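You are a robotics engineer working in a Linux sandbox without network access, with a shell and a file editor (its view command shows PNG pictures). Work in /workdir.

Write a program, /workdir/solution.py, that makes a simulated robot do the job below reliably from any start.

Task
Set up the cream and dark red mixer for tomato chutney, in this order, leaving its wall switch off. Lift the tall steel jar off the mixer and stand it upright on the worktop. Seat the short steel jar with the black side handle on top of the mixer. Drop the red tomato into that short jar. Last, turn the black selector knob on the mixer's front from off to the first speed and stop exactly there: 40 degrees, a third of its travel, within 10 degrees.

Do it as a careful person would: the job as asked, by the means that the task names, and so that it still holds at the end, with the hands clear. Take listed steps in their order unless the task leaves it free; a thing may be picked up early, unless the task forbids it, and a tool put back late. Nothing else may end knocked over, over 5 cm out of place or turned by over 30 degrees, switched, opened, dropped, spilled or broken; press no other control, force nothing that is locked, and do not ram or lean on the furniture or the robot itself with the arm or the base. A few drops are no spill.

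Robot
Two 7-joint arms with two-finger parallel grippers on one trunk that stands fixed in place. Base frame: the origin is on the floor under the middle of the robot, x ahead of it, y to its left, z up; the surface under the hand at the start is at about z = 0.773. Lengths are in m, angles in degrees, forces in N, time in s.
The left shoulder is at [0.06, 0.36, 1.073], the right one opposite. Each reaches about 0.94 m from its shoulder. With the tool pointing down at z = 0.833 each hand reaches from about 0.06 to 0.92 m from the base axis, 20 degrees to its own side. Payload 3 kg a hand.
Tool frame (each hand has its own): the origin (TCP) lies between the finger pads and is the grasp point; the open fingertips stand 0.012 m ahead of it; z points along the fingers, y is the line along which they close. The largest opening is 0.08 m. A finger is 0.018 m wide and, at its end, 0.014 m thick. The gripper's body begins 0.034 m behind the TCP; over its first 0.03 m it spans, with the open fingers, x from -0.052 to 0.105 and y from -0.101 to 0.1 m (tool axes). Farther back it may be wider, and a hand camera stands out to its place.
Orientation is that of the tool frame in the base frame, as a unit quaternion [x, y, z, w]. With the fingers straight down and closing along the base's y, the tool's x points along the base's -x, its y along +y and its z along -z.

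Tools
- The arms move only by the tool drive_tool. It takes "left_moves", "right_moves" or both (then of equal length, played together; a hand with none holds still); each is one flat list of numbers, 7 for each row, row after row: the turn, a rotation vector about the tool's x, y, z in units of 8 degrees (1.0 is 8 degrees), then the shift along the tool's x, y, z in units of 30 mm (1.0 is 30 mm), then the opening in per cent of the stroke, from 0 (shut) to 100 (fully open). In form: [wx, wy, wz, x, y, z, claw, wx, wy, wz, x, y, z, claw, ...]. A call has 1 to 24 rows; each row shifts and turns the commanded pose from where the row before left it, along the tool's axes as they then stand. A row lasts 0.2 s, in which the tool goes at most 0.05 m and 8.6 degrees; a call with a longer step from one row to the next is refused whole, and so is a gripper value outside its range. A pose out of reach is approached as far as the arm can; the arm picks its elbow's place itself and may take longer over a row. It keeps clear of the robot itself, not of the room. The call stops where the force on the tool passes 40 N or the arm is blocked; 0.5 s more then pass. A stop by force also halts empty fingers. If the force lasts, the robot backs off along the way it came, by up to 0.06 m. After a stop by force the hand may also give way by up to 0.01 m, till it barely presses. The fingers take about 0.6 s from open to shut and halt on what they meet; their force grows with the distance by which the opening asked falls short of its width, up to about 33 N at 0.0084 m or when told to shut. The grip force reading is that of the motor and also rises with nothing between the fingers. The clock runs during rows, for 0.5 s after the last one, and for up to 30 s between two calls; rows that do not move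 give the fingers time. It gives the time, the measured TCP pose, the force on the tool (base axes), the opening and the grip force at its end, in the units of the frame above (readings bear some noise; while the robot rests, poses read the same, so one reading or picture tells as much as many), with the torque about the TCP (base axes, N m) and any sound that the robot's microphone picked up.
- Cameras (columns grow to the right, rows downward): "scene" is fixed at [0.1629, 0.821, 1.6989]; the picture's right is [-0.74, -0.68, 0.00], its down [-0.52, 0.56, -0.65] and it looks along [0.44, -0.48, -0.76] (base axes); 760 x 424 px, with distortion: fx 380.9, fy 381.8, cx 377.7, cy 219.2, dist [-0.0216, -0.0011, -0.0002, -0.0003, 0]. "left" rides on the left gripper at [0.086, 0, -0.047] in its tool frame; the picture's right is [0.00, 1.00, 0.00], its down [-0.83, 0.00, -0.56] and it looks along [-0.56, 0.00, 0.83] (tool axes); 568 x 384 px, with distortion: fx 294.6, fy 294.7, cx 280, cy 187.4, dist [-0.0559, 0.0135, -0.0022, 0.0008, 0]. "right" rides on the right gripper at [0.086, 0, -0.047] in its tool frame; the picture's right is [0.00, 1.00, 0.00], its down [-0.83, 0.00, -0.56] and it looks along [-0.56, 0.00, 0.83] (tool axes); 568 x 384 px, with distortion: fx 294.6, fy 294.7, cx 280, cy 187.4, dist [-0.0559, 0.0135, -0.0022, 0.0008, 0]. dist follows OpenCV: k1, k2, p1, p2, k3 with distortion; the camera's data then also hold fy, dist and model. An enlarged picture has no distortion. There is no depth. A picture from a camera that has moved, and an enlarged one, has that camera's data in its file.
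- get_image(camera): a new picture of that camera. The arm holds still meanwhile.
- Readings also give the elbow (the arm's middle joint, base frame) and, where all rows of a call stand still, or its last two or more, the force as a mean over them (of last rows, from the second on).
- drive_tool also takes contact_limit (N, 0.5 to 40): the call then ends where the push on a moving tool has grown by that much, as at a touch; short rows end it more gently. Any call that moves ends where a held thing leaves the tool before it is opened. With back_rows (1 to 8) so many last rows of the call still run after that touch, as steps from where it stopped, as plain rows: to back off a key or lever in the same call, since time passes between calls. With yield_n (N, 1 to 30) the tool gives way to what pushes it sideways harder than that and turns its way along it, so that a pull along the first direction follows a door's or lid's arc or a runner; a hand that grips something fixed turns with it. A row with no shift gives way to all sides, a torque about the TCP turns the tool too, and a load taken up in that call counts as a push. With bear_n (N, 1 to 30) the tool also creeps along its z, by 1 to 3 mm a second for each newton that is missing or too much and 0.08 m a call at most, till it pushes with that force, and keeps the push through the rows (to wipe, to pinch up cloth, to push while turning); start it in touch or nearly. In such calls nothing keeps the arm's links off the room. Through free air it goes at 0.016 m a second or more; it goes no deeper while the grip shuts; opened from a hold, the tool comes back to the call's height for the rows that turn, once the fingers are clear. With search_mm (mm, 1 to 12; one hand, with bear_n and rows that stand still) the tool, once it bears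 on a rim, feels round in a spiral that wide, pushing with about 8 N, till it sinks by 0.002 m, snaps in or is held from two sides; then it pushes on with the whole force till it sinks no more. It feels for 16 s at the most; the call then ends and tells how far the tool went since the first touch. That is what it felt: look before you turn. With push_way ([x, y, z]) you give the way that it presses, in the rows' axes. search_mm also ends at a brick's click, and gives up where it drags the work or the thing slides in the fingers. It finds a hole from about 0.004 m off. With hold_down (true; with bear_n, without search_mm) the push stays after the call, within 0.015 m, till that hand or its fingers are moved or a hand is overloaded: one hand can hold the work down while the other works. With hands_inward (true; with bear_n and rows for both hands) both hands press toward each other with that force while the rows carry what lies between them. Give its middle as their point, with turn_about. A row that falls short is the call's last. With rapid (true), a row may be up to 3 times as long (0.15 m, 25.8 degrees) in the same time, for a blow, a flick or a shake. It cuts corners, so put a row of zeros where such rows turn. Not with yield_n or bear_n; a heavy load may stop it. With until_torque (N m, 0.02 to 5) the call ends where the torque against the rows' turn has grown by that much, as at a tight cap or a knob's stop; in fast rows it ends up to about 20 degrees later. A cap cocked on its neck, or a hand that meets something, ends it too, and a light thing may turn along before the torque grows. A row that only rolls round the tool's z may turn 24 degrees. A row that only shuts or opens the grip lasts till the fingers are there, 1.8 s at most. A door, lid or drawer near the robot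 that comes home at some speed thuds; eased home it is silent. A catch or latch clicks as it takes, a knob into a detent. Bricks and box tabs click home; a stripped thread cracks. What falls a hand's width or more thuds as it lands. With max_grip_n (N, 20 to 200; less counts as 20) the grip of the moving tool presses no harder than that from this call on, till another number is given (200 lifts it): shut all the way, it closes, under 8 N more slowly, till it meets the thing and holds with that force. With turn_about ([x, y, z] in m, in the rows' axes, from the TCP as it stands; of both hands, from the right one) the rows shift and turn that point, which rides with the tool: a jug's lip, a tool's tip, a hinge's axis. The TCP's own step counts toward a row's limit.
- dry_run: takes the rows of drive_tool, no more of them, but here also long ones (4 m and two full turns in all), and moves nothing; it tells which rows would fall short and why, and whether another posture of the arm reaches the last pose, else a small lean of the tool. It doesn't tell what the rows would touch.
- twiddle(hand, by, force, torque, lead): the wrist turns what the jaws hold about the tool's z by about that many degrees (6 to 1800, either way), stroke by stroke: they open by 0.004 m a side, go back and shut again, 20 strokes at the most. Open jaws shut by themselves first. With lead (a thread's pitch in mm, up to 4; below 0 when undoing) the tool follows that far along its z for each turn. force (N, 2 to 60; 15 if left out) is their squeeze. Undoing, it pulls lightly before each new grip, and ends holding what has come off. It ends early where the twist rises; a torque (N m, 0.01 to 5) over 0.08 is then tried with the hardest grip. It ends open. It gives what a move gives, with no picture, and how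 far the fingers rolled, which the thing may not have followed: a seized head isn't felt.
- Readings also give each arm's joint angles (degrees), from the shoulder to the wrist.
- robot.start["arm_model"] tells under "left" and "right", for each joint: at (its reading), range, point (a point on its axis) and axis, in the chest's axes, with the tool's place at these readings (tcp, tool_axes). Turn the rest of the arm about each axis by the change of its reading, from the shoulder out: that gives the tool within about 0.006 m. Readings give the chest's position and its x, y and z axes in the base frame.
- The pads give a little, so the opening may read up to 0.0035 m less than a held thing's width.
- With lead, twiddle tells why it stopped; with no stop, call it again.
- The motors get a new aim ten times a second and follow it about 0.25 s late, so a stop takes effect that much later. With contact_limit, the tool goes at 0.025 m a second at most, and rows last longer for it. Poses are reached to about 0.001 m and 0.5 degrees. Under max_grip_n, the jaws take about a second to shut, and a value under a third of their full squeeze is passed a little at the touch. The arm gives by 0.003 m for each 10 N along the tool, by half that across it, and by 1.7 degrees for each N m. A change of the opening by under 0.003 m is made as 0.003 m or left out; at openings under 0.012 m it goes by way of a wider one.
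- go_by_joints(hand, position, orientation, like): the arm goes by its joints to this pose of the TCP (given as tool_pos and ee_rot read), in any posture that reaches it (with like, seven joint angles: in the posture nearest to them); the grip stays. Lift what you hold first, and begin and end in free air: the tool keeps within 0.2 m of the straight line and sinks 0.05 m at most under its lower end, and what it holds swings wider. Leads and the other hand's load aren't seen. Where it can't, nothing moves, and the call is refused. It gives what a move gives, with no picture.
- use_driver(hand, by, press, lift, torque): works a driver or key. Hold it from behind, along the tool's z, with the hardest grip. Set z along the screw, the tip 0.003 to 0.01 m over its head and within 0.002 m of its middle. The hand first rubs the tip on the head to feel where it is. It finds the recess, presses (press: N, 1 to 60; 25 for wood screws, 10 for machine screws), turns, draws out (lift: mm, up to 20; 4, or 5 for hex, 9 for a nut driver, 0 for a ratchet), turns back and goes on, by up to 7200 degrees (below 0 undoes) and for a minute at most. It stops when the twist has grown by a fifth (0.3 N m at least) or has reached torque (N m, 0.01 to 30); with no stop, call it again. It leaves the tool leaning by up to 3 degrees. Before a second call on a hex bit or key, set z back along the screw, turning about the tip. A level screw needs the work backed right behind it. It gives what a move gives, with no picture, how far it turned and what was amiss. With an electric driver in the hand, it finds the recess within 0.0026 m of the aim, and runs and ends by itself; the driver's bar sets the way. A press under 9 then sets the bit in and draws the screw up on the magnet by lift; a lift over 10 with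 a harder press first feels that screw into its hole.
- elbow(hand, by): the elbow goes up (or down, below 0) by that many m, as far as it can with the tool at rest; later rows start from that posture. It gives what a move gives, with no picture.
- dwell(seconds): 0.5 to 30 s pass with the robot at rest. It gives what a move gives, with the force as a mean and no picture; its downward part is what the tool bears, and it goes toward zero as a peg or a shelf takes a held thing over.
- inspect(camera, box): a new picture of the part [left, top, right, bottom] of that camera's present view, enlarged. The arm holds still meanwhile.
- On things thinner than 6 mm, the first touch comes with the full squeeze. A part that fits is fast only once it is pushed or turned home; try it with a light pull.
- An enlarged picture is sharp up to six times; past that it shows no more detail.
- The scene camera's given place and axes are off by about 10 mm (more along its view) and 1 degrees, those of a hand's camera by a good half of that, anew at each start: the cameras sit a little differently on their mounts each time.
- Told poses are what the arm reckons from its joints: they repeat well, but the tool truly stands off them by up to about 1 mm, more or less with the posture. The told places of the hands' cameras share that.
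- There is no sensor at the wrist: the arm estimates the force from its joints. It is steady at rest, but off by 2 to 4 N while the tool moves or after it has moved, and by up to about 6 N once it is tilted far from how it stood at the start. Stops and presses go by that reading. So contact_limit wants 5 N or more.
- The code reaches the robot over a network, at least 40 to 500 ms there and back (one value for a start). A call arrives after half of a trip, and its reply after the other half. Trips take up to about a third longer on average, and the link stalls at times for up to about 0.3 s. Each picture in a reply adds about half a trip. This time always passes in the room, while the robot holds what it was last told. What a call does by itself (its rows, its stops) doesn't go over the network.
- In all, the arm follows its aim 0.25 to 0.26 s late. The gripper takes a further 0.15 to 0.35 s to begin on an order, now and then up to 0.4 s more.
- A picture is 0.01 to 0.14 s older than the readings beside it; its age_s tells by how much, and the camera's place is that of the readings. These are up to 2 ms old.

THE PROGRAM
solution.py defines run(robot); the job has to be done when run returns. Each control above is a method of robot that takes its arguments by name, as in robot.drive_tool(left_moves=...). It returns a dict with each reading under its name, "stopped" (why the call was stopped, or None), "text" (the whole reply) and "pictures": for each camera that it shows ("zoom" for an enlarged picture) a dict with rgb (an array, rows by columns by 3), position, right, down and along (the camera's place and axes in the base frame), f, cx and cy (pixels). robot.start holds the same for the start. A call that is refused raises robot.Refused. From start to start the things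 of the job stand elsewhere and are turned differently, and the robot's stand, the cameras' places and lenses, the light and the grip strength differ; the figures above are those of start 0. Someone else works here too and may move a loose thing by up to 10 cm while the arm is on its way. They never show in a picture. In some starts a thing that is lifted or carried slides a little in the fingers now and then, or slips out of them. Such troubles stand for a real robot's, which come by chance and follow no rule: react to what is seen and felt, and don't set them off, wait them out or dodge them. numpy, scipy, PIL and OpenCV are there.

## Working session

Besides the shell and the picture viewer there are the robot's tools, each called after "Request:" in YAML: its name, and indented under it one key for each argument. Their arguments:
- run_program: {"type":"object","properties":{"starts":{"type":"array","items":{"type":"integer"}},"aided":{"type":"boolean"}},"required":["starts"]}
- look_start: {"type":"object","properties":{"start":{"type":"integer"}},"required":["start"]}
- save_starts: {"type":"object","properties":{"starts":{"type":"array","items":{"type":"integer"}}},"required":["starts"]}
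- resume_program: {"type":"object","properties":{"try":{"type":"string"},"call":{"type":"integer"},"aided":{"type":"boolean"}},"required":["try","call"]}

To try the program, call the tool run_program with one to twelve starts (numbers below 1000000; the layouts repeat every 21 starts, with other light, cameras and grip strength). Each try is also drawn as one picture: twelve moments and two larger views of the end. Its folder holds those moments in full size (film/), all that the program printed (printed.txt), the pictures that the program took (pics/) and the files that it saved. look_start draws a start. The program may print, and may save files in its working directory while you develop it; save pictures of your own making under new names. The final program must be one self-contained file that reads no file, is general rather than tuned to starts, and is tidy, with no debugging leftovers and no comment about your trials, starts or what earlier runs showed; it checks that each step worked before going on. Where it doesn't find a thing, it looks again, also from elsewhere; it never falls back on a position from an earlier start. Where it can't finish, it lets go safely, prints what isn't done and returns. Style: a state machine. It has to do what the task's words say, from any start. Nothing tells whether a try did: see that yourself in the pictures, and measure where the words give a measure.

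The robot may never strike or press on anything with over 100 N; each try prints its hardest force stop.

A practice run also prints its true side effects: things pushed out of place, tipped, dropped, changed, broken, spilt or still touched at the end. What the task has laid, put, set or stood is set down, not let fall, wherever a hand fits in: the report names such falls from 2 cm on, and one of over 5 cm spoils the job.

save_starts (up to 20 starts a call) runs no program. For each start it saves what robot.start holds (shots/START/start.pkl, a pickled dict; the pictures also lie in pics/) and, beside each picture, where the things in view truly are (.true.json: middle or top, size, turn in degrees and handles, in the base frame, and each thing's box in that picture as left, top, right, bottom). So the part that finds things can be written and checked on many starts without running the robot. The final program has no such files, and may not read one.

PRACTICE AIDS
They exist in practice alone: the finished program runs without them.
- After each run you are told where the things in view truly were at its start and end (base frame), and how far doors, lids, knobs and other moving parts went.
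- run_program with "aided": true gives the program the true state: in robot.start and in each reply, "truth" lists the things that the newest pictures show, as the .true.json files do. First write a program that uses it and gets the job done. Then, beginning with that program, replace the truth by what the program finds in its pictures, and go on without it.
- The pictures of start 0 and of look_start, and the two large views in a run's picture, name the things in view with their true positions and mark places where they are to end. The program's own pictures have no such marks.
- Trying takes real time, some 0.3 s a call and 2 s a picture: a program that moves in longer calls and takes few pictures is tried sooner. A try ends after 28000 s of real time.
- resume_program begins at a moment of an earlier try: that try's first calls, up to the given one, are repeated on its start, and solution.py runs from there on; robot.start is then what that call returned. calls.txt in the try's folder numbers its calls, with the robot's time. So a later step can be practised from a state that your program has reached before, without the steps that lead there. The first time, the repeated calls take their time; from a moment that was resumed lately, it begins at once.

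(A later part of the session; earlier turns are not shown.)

```bash
cd /workdir && wc -l src/*.py && cat src/a_base.py src/b_view.py
```

```text
  194 src/a_base.py
  136 src/b_view.py
  108 src/c_mixer.py
  118 src/d_things.py
  105 src/e_room.py
  137 src/f_arm.py
  107 src/g_plan.py
  905 total
import copy
from collections import namedtuple
from types import SimpleNamespace

import cv2
import numpy as np
from scipy import ndimage
from scipy.optimize import least_squares
from scipy.spatial.transform import Rotation

UP = np.array([0.0, 0.0, 1.0])
ROUGH_WORKTOP = 0.773
STROKE = 0.08
CAMERA_AT = np.array([0.086, 0.0, -0.047])
CAMERA_TILT = 34.2


# ---------------------------------------------------------------- geometry

def turn(axis, degrees):
    """Rotation matrices about a unit axis; axes and angles broadcast."""
    vector = np.radians(degrees)[..., None] * np.asarray(axis, float)
    matrix = Rotation.from_rotvec(vector.reshape(-1, 3)).as_matrix()
    return matrix.reshape(vector.shape + (3,))


def attitude(heading, pitch, roll=0.0):
    """Tool axes for fingers that point `pitch` below level; at roll 180 the camera is on top."""
    return turn(UP, heading) @ turn([0, 1, 0], np.add(pitch, 90.0)) @ turn(UP, roll)


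def level(heading):
    angle = np.radians(heading)
    return np.stack([np.cos(angle), np.sin(angle), 0 * angle], -1)


def bearing(vector):
    return np.degrees(np.arctan2(vector[..., 1], vector[..., 0]))


def wrap(degrees):
    return (degrees + 180.0) % 360.0 - 180.0


def norm(vector):
    return np.linalg.norm(vector, axis=-1)


def unit(vector):
    return vector / np.maximum(norm(vector), 1e-9)[..., None]


def rotation_vector(matrix):
    return Rotation.from_matrix(np.array(matrix).reshape(-1, 3, 3)).as_rotvec().reshape(matrix.shape[:-1])


def combinations(*axes):
    return [grid.ravel() for grid in np.meshgrid(*axes, indexing="ij")]


def span(half, step):
    return step * np.arange(-round(half / step), round(half / step) + 1)


def vectors(x, y, z):
    return np.stack(np.broadcast_arrays(x, y, z), -1).astype(float)


class Pose:
    """An origin and three axes (as columns); both may be stacks of many."""

    def __init__(self, origin, axes):
        shape = np.broadcast_shapes(np.shape(origin)[:-1], np.shape(axes)[:-2])
        self.origin = np.broadcast_to(np.asarray(origin, float), shape + (3,))
        self.axes = np.broadcast_to(axes, shape + (3, 3))

    def __getitem__(self, index):
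        return Pose(self.origin[index], self.axes[index])

    def __matmul__(self, other):
        return Pose(self.place(other.origin), self.axes @ other.axes)

    @property
    def heading(self):
        return bearing(self.axes[..., 0])

    @property
    def tilt(self):
        return np.degrees(np.arccos(np.clip(self.axes[..., 2, 2], -1.0, 1.0)))

    def place(self, local):
        return self.origin + np.einsum("...ij,...j->...i", self.axes, np.asarray(local, float))

    def local(self, points):
        return np.einsum("...ji,...j->...i", self.axes, points - self.origin)

    def inverse(self):
        return Pose(self.local(np.zeros(3)), np.swapaxes(self.axes, -1, -2))

    def shifted(self, shift):
        return Pose(self.origin + shift, self.axes)

    def raised(self, height):
        return self.shifted(vectors(0.0, 0.0, height))

    def turned(self, rotation, pivot):
        return Pose(pivot, rotation) @ self.shifted(-pivot)

    def towards(self, other, part):
        twist = np.degrees(rotation_vector(other.axes @ np.swapaxes(self.axes, -1, -2)))
        return Pose(self.origin + part * (other.origin - self.origin),
                    turn(unit(twist), part * norm(twist)) @ self.axes)


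def upright(foot, heading=0.0):
    return Pose(foot, turn(UP, heading))


def viewing_pose(target, distance, heading, dip, roll):
    """The tool pose whose camera looks at `target` from `distance` away, `dip` below level."""
    camera = attitude(heading, dip, roll)
    axes = camera @ turn([0, 1, 0], CAMERA_TILT)
    return Pose(target - np.asarray(distance)[..., None] * camera[..., 2] - axes @ CAMERA_AT, axes)


# ---------------------------------------------------------------- arm model

class Chain:
    """Kinematics of one arm, for many postures at once (radians)."""

    def __init__(self, start, hand):
        model = start["arm_model"][hand]
        chest, origin = np.array(start["chest axes"]), np.array(start["chest position"])
        self.zero = np.radians(model["at"])
        self.low, self.high = np.radians(model["range"]).T
        self.points = np.array(model["point"]) @ chest + origin
        self.axes = unit(np.array(model["axis"]) @ chest)
        self.tcp = np.array(model["tcp"]) @ chest + origin
        self.tool = (np.array(model["tool_axes"]) @ chest).T
        self.shoulder = self.points[0]

    def forward(self, q):
        """The tool's pose, and a point and the axis of each joint."""
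        steps = turn(self.axes, np.degrees(q - self.zero))
        spin, shift = np.broadcast_to(np.eye(3), q.shape[:-1] + (3, 3)), 0.0
        points, axes = [], []
        for i, point in enumerate(self.points):
            points.append(spin @ point + shift)
            axes.append(spin @ self.axes[i])
            spin = spin @ steps[..., i, :, :]
            shift = points[-1] - spin @ point
        return Pose(spin @ self.tcp + shift, spin @ self.tool), np.stack(points, -2), np.stack(axes, -2)

    def approach(self, q, goal, rounds, tidy=0.0):
        """Least joint motion towards the poses; `tidy` also draws the elbow upright."""
        for _ in range(rounds):
            tool, points, spins = self.forward(q)
            twist = rotation_vector(goal.axes @ np.swapaxes(tool.axes, -1, -2))
            error = np.concatenate([goal.origin - tool.origin, 0.2 * twist], -1)
            columns = np.concatenate([np.cross(spins, tool.origin[..., None, :] - points), 0.2 * spins], -1)
            jacobian = np.swapaxes(columns, -1, -2)
            wish = -tidy * q * [0, 0, 1, 0, 0, 0, 0]
            rest = error[..., None] - jacobian @ wish[..., None]
            step = wish + (columns @ np.linalg.solve(jacobian @ columns + 1e-4 * np.eye(6), rest))[..., 0]
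            step /= np.maximum(1.0, np.abs(step).max(-1, keepdims=True) / 0.5)
            q = np.clip(q + step, self.low, self.high)
        return q, norm(error)

    def ease(self, q, error=0.0):
        """Degrees left to the nearest joint stop, straight elbow or straight wrist."""
        room = np.degrees(np.minimum(q - self.low, self.high - q).min(-1))
        room = np.minimum(room, np.degrees(q[..., 3]) - 27.0)
        room = np.minimum(room, np.degrees(q[..., 5]))
        return np.where(error < 0.002, room, -90.0)

    def solve(self, goal):
        """The easiest elbow-up posture for each pose, and its ease."""
        q = np.zeros((3,) + goal.origin.shape[:-1] + (7,)) + np.radians([0.0, 10, 0, 100, 0, 70, 0])
        q[..., 0] = self.axes[0, 2] * np.radians(bearing(goal.origin - self.shoulder))
        q.T[6] = np.radians([-170.0, -70.0, 30.0])
        q, _ = self.approach(q, goal, 14, tidy=0.7)
        q, error = self.approach(q, goal, 4)
        ease = self.ease(q, error)
        return np.choose(ease.argmax(0)[..., None], q), ease.max(0)

    def follow(self, path):
        """Postures along a list of poses, and the least ease on the way."""
        q, ease = self.solve(path[0])
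        postures = []
        for goal in path:
            q, error = self.approach(q, goal, 4)
            postures.append(q)
            ease = np.minimum(ease, self.ease(q, error))
        return np.array(postures), ease


# ---------------------------------------------------------------- pictures

class View:
    """A picture and its camera. `mount` (turn, shift) corrects how the camera sits."""

    def __init__(self, picture, mount):
        self.rgb = np.asarray(picture["rgb"], np.float32)
        self.told_at = np.array(picture["position"], float)
        self.told_axes = np.array([picture[name] for name in ("right", "down", "along")], float)
        self.focal = np.array([picture["f"], picture.get("fy", picture["f"])], float)
        self.middle = np.array([picture["cx"], picture["cy"]], float)
        self.lens = np.array(picture.get("dist", np.zeros(5)), float)
        self.size = np.array(self.rgb.shape[1::-1])
        self.mount = mount
        self.grey = self.rgb.mean(2)
        spread = np.ptp(self.rgb, axis=2) / (self.rgb.max(2) + 1.0)
        neutral = (spread < 0.35) & (self.grey > 25) & (self.grey < 240)
        cast = self.rgb[neutral].mean(0) if neutral.any() else np.ones(3)
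        self.rgb = self.rgb * (cast.mean() / cast).astype(np.float32)
        self.red = self.rgb[..., 0] - self.rgb[..., 1]
        self.shade = np.log(self.grey + 15.0)

    def camera(self, mount=None):
        mount = self.mount if mount is None else mount
        axes = Rotation.from_rotvec(mount[:3]).as_matrix() @ self.told_axes
        return self.told_at + mount[3:] @ self.told_axes, axes

    @property
    def at(self):
        return self.camera()[0]

    def project(self, points, mount=None):
        at, axes = self.camera(mount)
        local = (points - at) @ axes.T
        depth = np.maximum(local[..., 2], 1e-3)
        x, y = np.clip(local[..., 0] / depth, -1.6, 1.6), np.clip(local[..., 1] / depth, -1.6, 1.6)
        k1, k2, p1, p2, k3 = self.lens
        r = x * x + y * y
        radial = 1 + r * (k1 + r * (k2 + r * k3))
        bent = [x * radial + 2 * p1 * x * y + p2 * (r + 2 * x * x),
                y * radial + p1 * (r + 2 * y * y) + 2 * p2 * x * y]
        return self.middle + self.focal * np.stack(bent, -1)

    def rays(self, pixels):
        flat = (np.reshape(pixels, (-1, 1, 2)) - self.middle) / self.focal
        flat = cv2.undistortPoints(flat, np.eye(3), self.lens)[:, 0]
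        return unit(np.c_[flat, np.ones(len(flat))] @ self.camera()[1])

    def scale(self, point):
        """Pixels to the metre at a point."""
        at, axes = self.camera()
        return self.focal[0] / max((point - at) @ axes[2], 0.02)

    def inside(self, pixels, border=2):
        return ((pixels >= border) & (pixels <= self.size - 1 - border)).all(-1)

    def lay_out(self, image, points):
        """The image's values at a grid of points; NaN where they are out of sight."""
        pixels = self.project(points).astype(np.float32)
        return cv2.remap(image, pixels, None, cv2.INTER_LINEAR, borderValue=np.nan)

    def trace(self, pose, edges):
        """Pixels of a thing's edges (points, tangents), and the way across them from left to right."""
        points, tangents = edges
        pixels = self.project(pose.place(points))
        along = unit(self.project(pose.place(points + 1e-4 * tangents)) - pixels)
        return pixels, np.stack([-along[..., 1], along[..., 0]], -1)


def sample(image, pixels):
    return ndimage.map_coordinates(image, [pixels[..., 1], pixels[..., 0]], order=1, mode="nearest")


def blur(image, sigma):
    return cv2.GaussianBlur(image, (0, 0), sigma)


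def step_across(image, pixels, across, gap):
    """How much an image rises over edges, between `gap` pixels before and behind them."""
    smooth = blur(image, 0.4 * gap)
    return sample(smooth, pixels + gap * across) - sample(smooth, pixels - gap * across)


def circle(radius, height, count=72):
    """Points of a level circle about the z axis, with their tangents."""
    around = np.arange(count) * 360.0 / count
    return radius * level(around) + height * UP, level(around + 90.0)


def line(start, end, count):
    return np.linspace(start, end, count), np.tile(unit(np.subtract(end, start)), (count, 1))


def joined(curves):
    return [np.concatenate(part) for part in zip(*curves)]


def rise(image, sections):
    slope = ndimage.gaussian_filter1d(sample(image, sections), 2.0, order=1, mode="nearest")
    return np.maximum(slope, 0.0)


def dark_to_light(view, sections):
    return rise(view.grey, sections)


def red_to_cream(view, sections):
    return np.sqrt(rise(view.rgb[..., 1], sections) * rise(-view.red, sections))


class Sighting:
    """Where one picture shows a thing's edges, looked for within `reach` of where `pose` has them."""

    def __init__(self, view, pose, edges, reach, change, tolerance):
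        pixels, across = view.trace(pose, edges)
        scale = view.scale(pose.place(edges[0].mean(0)))
        offsets = span(max(reach * scale, 3.0), 0.5)
        response = change(view, pixels[:, None] + offsets[:, None] * across[:, None])
        best = response[:, 1:-1].argmax(1) + 1
        before, top, after = (response[np.arange(len(best)), best + k] for k in (-1, 0, 1))
        part = np.clip(0.5 * (after - before) / np.maximum(2 * top - before - after, 1e-6), -1, 1)
        pixels = pixels + (offsets[best] + 0.5 * part)[:, None] * across
        clear = (top > 2.0) & (top >= before) & (top >= after) & view.inside(pixels, 4)
        self.view, self.pose, self.noise = view, pose, max(tolerance * scale, 0.5)
        self.points, self.pixels, self.across = edges[0][clear], pixels[clear], across[clear]

    def misfit(self, pose, mount=None):
        offset = self.view.project(pose.place(self.points), mount) - self.pixels
        return (offset * self.across).sum(1) / self.noise


def tame(misfit, width):
    """Misfits squashed so that least squares pays little heed to outliers."""
    return np.sign(misfit) * width * np.sqrt(np.log1p((misfit / width) ** 2))
```

```bash
cd /workdir && cat src/c_mixer.py src/d_things.py
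```

```text
# ---------------------------------------------------------------- the mixer
# Its pose has the origin at its foot and the x axis from its front to its back.

SEAT_HEIGHT = 0.160
SEAT_RADIUS = 0.056
COLLAR_RADIUS = 0.0678
COLLAR_TOP = 0.182
KNOB = np.array([-0.121, 0.0, 0.068])
KNOB_FACE = np.array([-0.126, 0.0, 0.068])
DIM = dict(cr=0.0679, ch=0.1595, br=0.1011, bp=2.7567, bh=0.0321, d1r=0.0301, d1x=-0.0933, d2r=0.0292, d2x=-0.0995, fx=0.0081, fi=0.0506, fo=0.0557, ft=0.0101, s0=0.0565, s1=0.0633)


def mixer_borders(view, mixer):
    """The mixer's borders that face the camera, each with red on its left and cream on its right."""
    D = DIM
    collar, collar_way = circle(D['cr'], D['ch'])
    square, _ = circle(1.0, 0.0)
    band = D['br'] * square / (np.abs(square) ** D['bp']).sum(1, keepdims=True) ** (1 / D['bp'])
    band_way = unit(np.roll(band, 1, 0) - np.roll(band, -1, 0))
    spoke = circle(1.0, 0.0, 36)[0][:, ::-1]
    dial_way = np.cross([-1, 0, 0], spoke)
    points, tangents, facing = joined([(collar, collar_way, np.cross(collar_way, UP)),
                                       (band + D['bh'] * UP, band_way, np.cross(UP, band_way)),
                                       (D['d1r'] * spoke + [D['d1x'], 0, KNOB[2]], dial_way, spoke),
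                                       (D['d2r'] * spoke + [D['d2x'], 0, KNOB[2]], dial_way, -spoke)])
    seen = (facing * unit(mixer.local(view.at) - points)).sum(1) > 0.12
    return points[seen], tangents[seen]


def match_mixer(view, guess, reach, step, turns):
    """The mixer pose on a grid round `guess` that suits the picture best, and its score."""
    shifts = vectors(*combinations(span(reach[0], step), span(reach[1], step)), 0.0)
    gap = max(1.5, 0.7 * step * view.scale(guess.origin))
    best = guess, 0.0
    for extra in turns:
        mixer = upright(guess.origin, guess.heading + extra)
        pixels, across = view.trace(mixer.shifted(shifts[:, None]), mixer_borders(view, mixer))
        change = np.minimum(-step_across(view.red, pixels, across, gap) / 25.0,
                            step_across(view.rgb[..., 1], pixels, across, gap) / 60.0)
        score = (np.clip(change, 0, 1) * view.inside(pixels)).mean(1)
        if score.max() > best[1]:
            best = mixer.shifted(shifts[score.argmax()]), score.max()
    return best


def fit_mixer(sightings, guess, width, mount=None, fingers=()):
    """The mixer pose that suits the sightings; given a `mount`, that is calibrated as well."""
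    def mixer_at(x):
        return upright(guess.origin + 0.01 * x[:3], guess.heading + 5.0 * x[3])

    def misfits(x):
        trial = None if mount is None else 0.007 * x[4:]
        edges = [s.misfit(mixer_at(x), trial) for s in sightings] + [s.misfit(s.pose, trial) for s in fingers]
        return np.concatenate([tame(np.concatenate(edges), width), 0.3 * x[:4], 2.0 * x[4:]])

    x = least_squares(misfits, np.zeros(4) if mount is None else np.r_[np.zeros(4), mount / 0.007]).x
    if mount is not None:
        mount[:] = 0.007 * x[4:]
    return mixer_at(x)


def sight_mixer(view, guess):
    """The mixer's borders and pose in one picture, near `guess`; None if they are not there."""
    mixer, _ = match_mixer(view, guess, (0.12, 0.12), 0.008, [0])
    mixer, _ = match_mixer(view, mixer, (0.012, 0.012), 0.003, span(20, 4))
    for reach in (0.006, 0.004, 0.003):
        sighting = Sighting(view, mixer, mixer_borders(view, mixer), reach, red_to_cream, 0.0005)
        mixer = sighting.pose = fit_mixer([sighting], mixer, 3.0)
    return sighting if (np.abs(sighting.misfit(mixer)) < 3.0).sum() >= 30 else None


def find_mixer(views):
    """A first pose of the mixer from any pictures that may show it."""
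    ahead = upright([0.8, 0.0, ROUGH_WORKTOP])
    matches = [(*match_mixer(view, ahead, (0.3, 0.75), 0.012, [0]), view) for view in views]
    for mixer, score, view in sorted(matches, key=lambda match: -match[1]):
        sighting = sight_mixer(view, mixer) if score > 0.15 else None
        if sighting:
            return sighting.pose
    return None


def finger_edges(side):
    """The outline of an open finger's light back in the tool's axes, with the light on its right."""
    D = DIM; x = D['fx']
    points, tangents = joined([line([x, D['fi'], -0.002], [x, D['fi'], 0.010], 12),
                               line([x, 0.0502, D['ft']], [x, 0.0528, D['ft']], 8),
                               line([x, D['fo'], 0.010], [x, D['fo'], -0.001], 12),
                               line([x, D['s0'], -0.005], [x, D['s1'], -0.015], 10)])
    return points * [1, side, 1], side * tangents * [1, side, 1]


def sight_fingers(views, tool):
    """Both open fingers, against the darkest background that the views offer; `tool` goes with the last."""
    view = copy.copy(views[-1])
    view.grey = np.min([each.grey for each in views], 0)
    shifts = vectors(0.0, *combinations(span(0.016, 0.0008), span(0.024, 0.0008)))
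    trials = Pose(tool.place(shifts), tool.axes)
    sightings = []
    for edges in map(finger_edges, (-1, 1)):
        pixels, across = view.trace(trials[:, None], edges)
        score = (np.tanh(step_across(view.grey, pixels, across, 3.0) / 25.0) * view.inside(pixels)).mean(1)
        if score.max() > 0.6:
            sightings.append(Sighting(view, trials[score.argmax()], edges, 0.0012, dark_to_light, 0.0002))
            sightings[-1].pose = tool
    return sightings


# ---------------------------------------------------------------- jars, tomato and knob
# A jar's pose has the origin at its foot and the x axis towards its handle.

Ring = namedtuple("Ring", "radius height")
SHORT_RIM, TALL_RIM, SEAT_FLOOR = Ring(0.0547, 0.104), Ring(0.066, 0.169), Ring(0.055, SEAT_HEIGHT)
WALL_RADIUS = 0.0500
LID_DOME = 0.189
TOMATO_RADIUS = 0.0265
TOMATO_MIDDLE = 0.020
JAR = dict(ro=0.0547, ri=0.0497, rh=0.104, bl=0.028, bw=0.0045, bh=0.038, hr=0.0055, hh=0.042)


def find_ring(views, ring, around, reach, step=0.0015, least=0.45):
    """The foot of the upright thing near `around` that shows this pale ring; None if there is none."""
    offsets = vectors(span(reach[0] + ring.radius, step)[:, None], span(reach[1] + ring.radius, step), 0.0)
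    grid = around.place(offsets) + ring.height * UP
    spokes = vectors(span(ring.radius + 0.004, step)[:, None], span(ring.radius + 0.004, step), 0.0)
    edge = np.exp(-0.5 * ((norm(spokes) - ring.radius - 0.0005) / 0.001) ** 2)
    band = np.abs(norm(spokes) - ring.radius + 0.005) < 0.003
    scores = []
    for view in views:
        pale = blur(np.log(view.rgb.min(2) + 15.0), max(0.5 * step * view.scale(grid.mean((0, 1))), 0.5))
        slope = np.stack(np.gradient(blur(view.lay_out(pale, grid), 0.0015 / step), step), -1)
        slope = np.nan_to_num(slope / (norm(slope)[..., None] + 20.0))
        outward = sum(cv2.filter2D(slope[..., k], -1, edge * unit(spokes)[..., k] / edge.sum()) for k in (0, 1))
        tint = np.nan_to_num(view.lay_out(np.ptp(view.rgb, axis=2) / (view.rgb.max(2) + 20.0), grid))
        scores.append(-outward - cv2.filter2D(np.maximum(tint - 0.15, 0), -1, 1.5 * band / band.sum()))
    score = np.sort(scores, 0)[-3:].mean(0)
    trace("ring", ring.radius, round(float(score.max()), 2))
    if score.max() < least:
        return None
    peak = norm(offsets - offsets.reshape(-1, 3)[score.argmax()]) < 0.005
    return around.place(np.average(offsets[peak], 0, np.maximum(score[peak] - 0.85 * score.max(), 0)))


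def find_handle(views, foot):
    """The heading of the short jar's handle, from its two edges and those of the blade in line with it."""
    headings = np.arange(0.0, 360.0, 2.0)
    bars = [(np.arange(0.060, 0.095, 0.003), 0.0072, 0.088), (span(0.026, 0.002), 0.0045, 0.038)]
    score = 0.0
    for view in views:
        shade = blur(view.shade, max(0.0005 * view.scale(foot), 0.6))
        for radii, half_width, height in bars:
            sides = np.multiply.outer([half_width - 0.0015, half_width + 0.0015], [-1.0, 1.0])
            points = vectors(radii[:, None], sides[..., None, None], height)
            inner, outer = sample(shade, view.project(upright(foot, headings).place(points)))
            left, right = np.abs(np.tanh((outer - inner) / 0.15).mean(1))
            score = score + np.sqrt(left * right) + 0.25 * (left + right)
    return headings[score.argmax()]


def rim_match(view, jars, gap):
    """How well each of many poses of the short jar puts its rim on a bright band of the picture."""
    score = 0.0
    for radius, weight in ((JAR['ro'], -0.6), (JAR['ri'], 0.4)):
        pixels, across = view.trace(jars[:, None], circle(radius, JAR['rh']))
        score = score + weight * np.tanh(step_across(view.shade, pixels, across, gap) / 0.6) * view.inside(pixels)
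    return score.mean(1)


def blade_match(view, jars, gap):
    """How well each of many poses of the short jar puts its blade's outline on edges of the picture."""
    corners = vectors(JAR['bl'] * np.array([1, 1, -1, -1, 1]), JAR['bw'] * np.array([-1, 1, 1, -1, -1]), JAR['bh'])
    outline = [line(corners[k], corners[k + 1], (5, 14)[k % 2]) for k in range(4)]
    pixels, across = view.trace(jars[:, None], joined(outline + [circle(JAR['hr'], JAR['hh'], 12)]))
    down, right = np.gradient(blur(view.shade, 0.7))
    weight = 1.0 / (right ** 2 + down ** 2 + 0.03 ** 2)
    straight, slanted = (sample(blur(part * weight, 0.5 * gap), pixels) for part in (right ** 2 - down ** 2, 2 * right * down))
    return (straight * (across[..., 0] ** 2 - across[..., 1] ** 2) + slanted * 2 * across.prod(-1)).mean(1)


def tomato_red(view):
    red, green, blue = np.moveaxis(blur(view.rgb, 0.8), -1, 0)
    return (red > 1.55 * np.maximum(green, blue) + 8.0) & (np.abs(green - blue - 0.04 * red) < 0.15 * red)


def find_tomato(views, worktop):
    """The middle of the round red patch of a tomato's size on which most views agree; None if there is none."""
    found = []
    for view in views:
        mask = ndimage.binary_opening(ndimage.binary_fill_holes(tomato_red(view)), iterations=2)
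        for outline in cv2.findContours(mask.astype(np.uint8), cv2.RETR_EXTERNAL, cv2.CHAIN_APPROX_NONE)[0]:
            rays = view.rays(cv2.convexHull(outline).astype(float))
            axis = unit(np.linalg.lstsq(rays, np.ones(len(rays)), rcond=None)[0])
            distance = (worktop + TOMATO_MIDDLE - view.at[2]) / min(axis[2], -1e-3)
            radii = distance * norm(np.cross(rays, axis)) / TOMATO_RADIUS
            if len(radii) >= 8 and abs(radii.mean() - 1.0) < 0.2 and radii.std() < 0.12:
                found.append(view.at + distance * axis)
    found = np.reshape(found, (-1, 3))
    together = norm(found[:, None] - found) < 0.008
    if not len(found) or together.sum(1).max() < min(2, len(views)):
        return None
    return found[together[together.sum(1).argmax()]].mean(0)


def tomato_in_jar(view, foot):
    x, y = span(0.036, 0.002)[:, None], span(0.036, 0.002)
    red = view.lay_out((view.red > 0.25 * view.rgb[..., 0] + 6.0).astype(np.float32), foot + vectors(x, y, 0.06))
    trace("red share", np.nan_to_num(red)[np.hypot(x, y) < 0.036].mean())
    return np.nan_to_num(red)[np.hypot(x, y) < 0.036].mean() > 0.08


def read_knob(view, mixer):
    """Degrees by which the white mark on the knob's face is turned clockwise from upright; None if unseen."""
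    face = vectors(0.0, span(0.016, 0.0002)[:, None], span(0.016, 0.0002))
    pale = np.nan_to_num(view.lay_out(view.rgb.min(2), mixer.place(KNOB_FACE + face))) * (norm(face) < 0.016)
    labels, count = ndimage.label(pale > 0.5 * (pale.max() + np.median(pale)) + 5.0)
    if not count:
        return None
    mark = face[labels == 1 + np.bincount(labels.ravel())[1:].argmax()]
    _, sizes, ways = np.linalg.svd(mark - mark.mean(0), full_matrices=False)
    trace("mark", len(mark), sizes / np.sqrt(len(mark)), mark.mean(0))
    if len(mark) < 60 or sizes[0] < 2.0 * sizes[1]:
        return None
    way = ways[0] * np.sign(ways[0] @ mark.mean(0))
    return np.degrees(np.arctan2(-way[1], way[2]))
```

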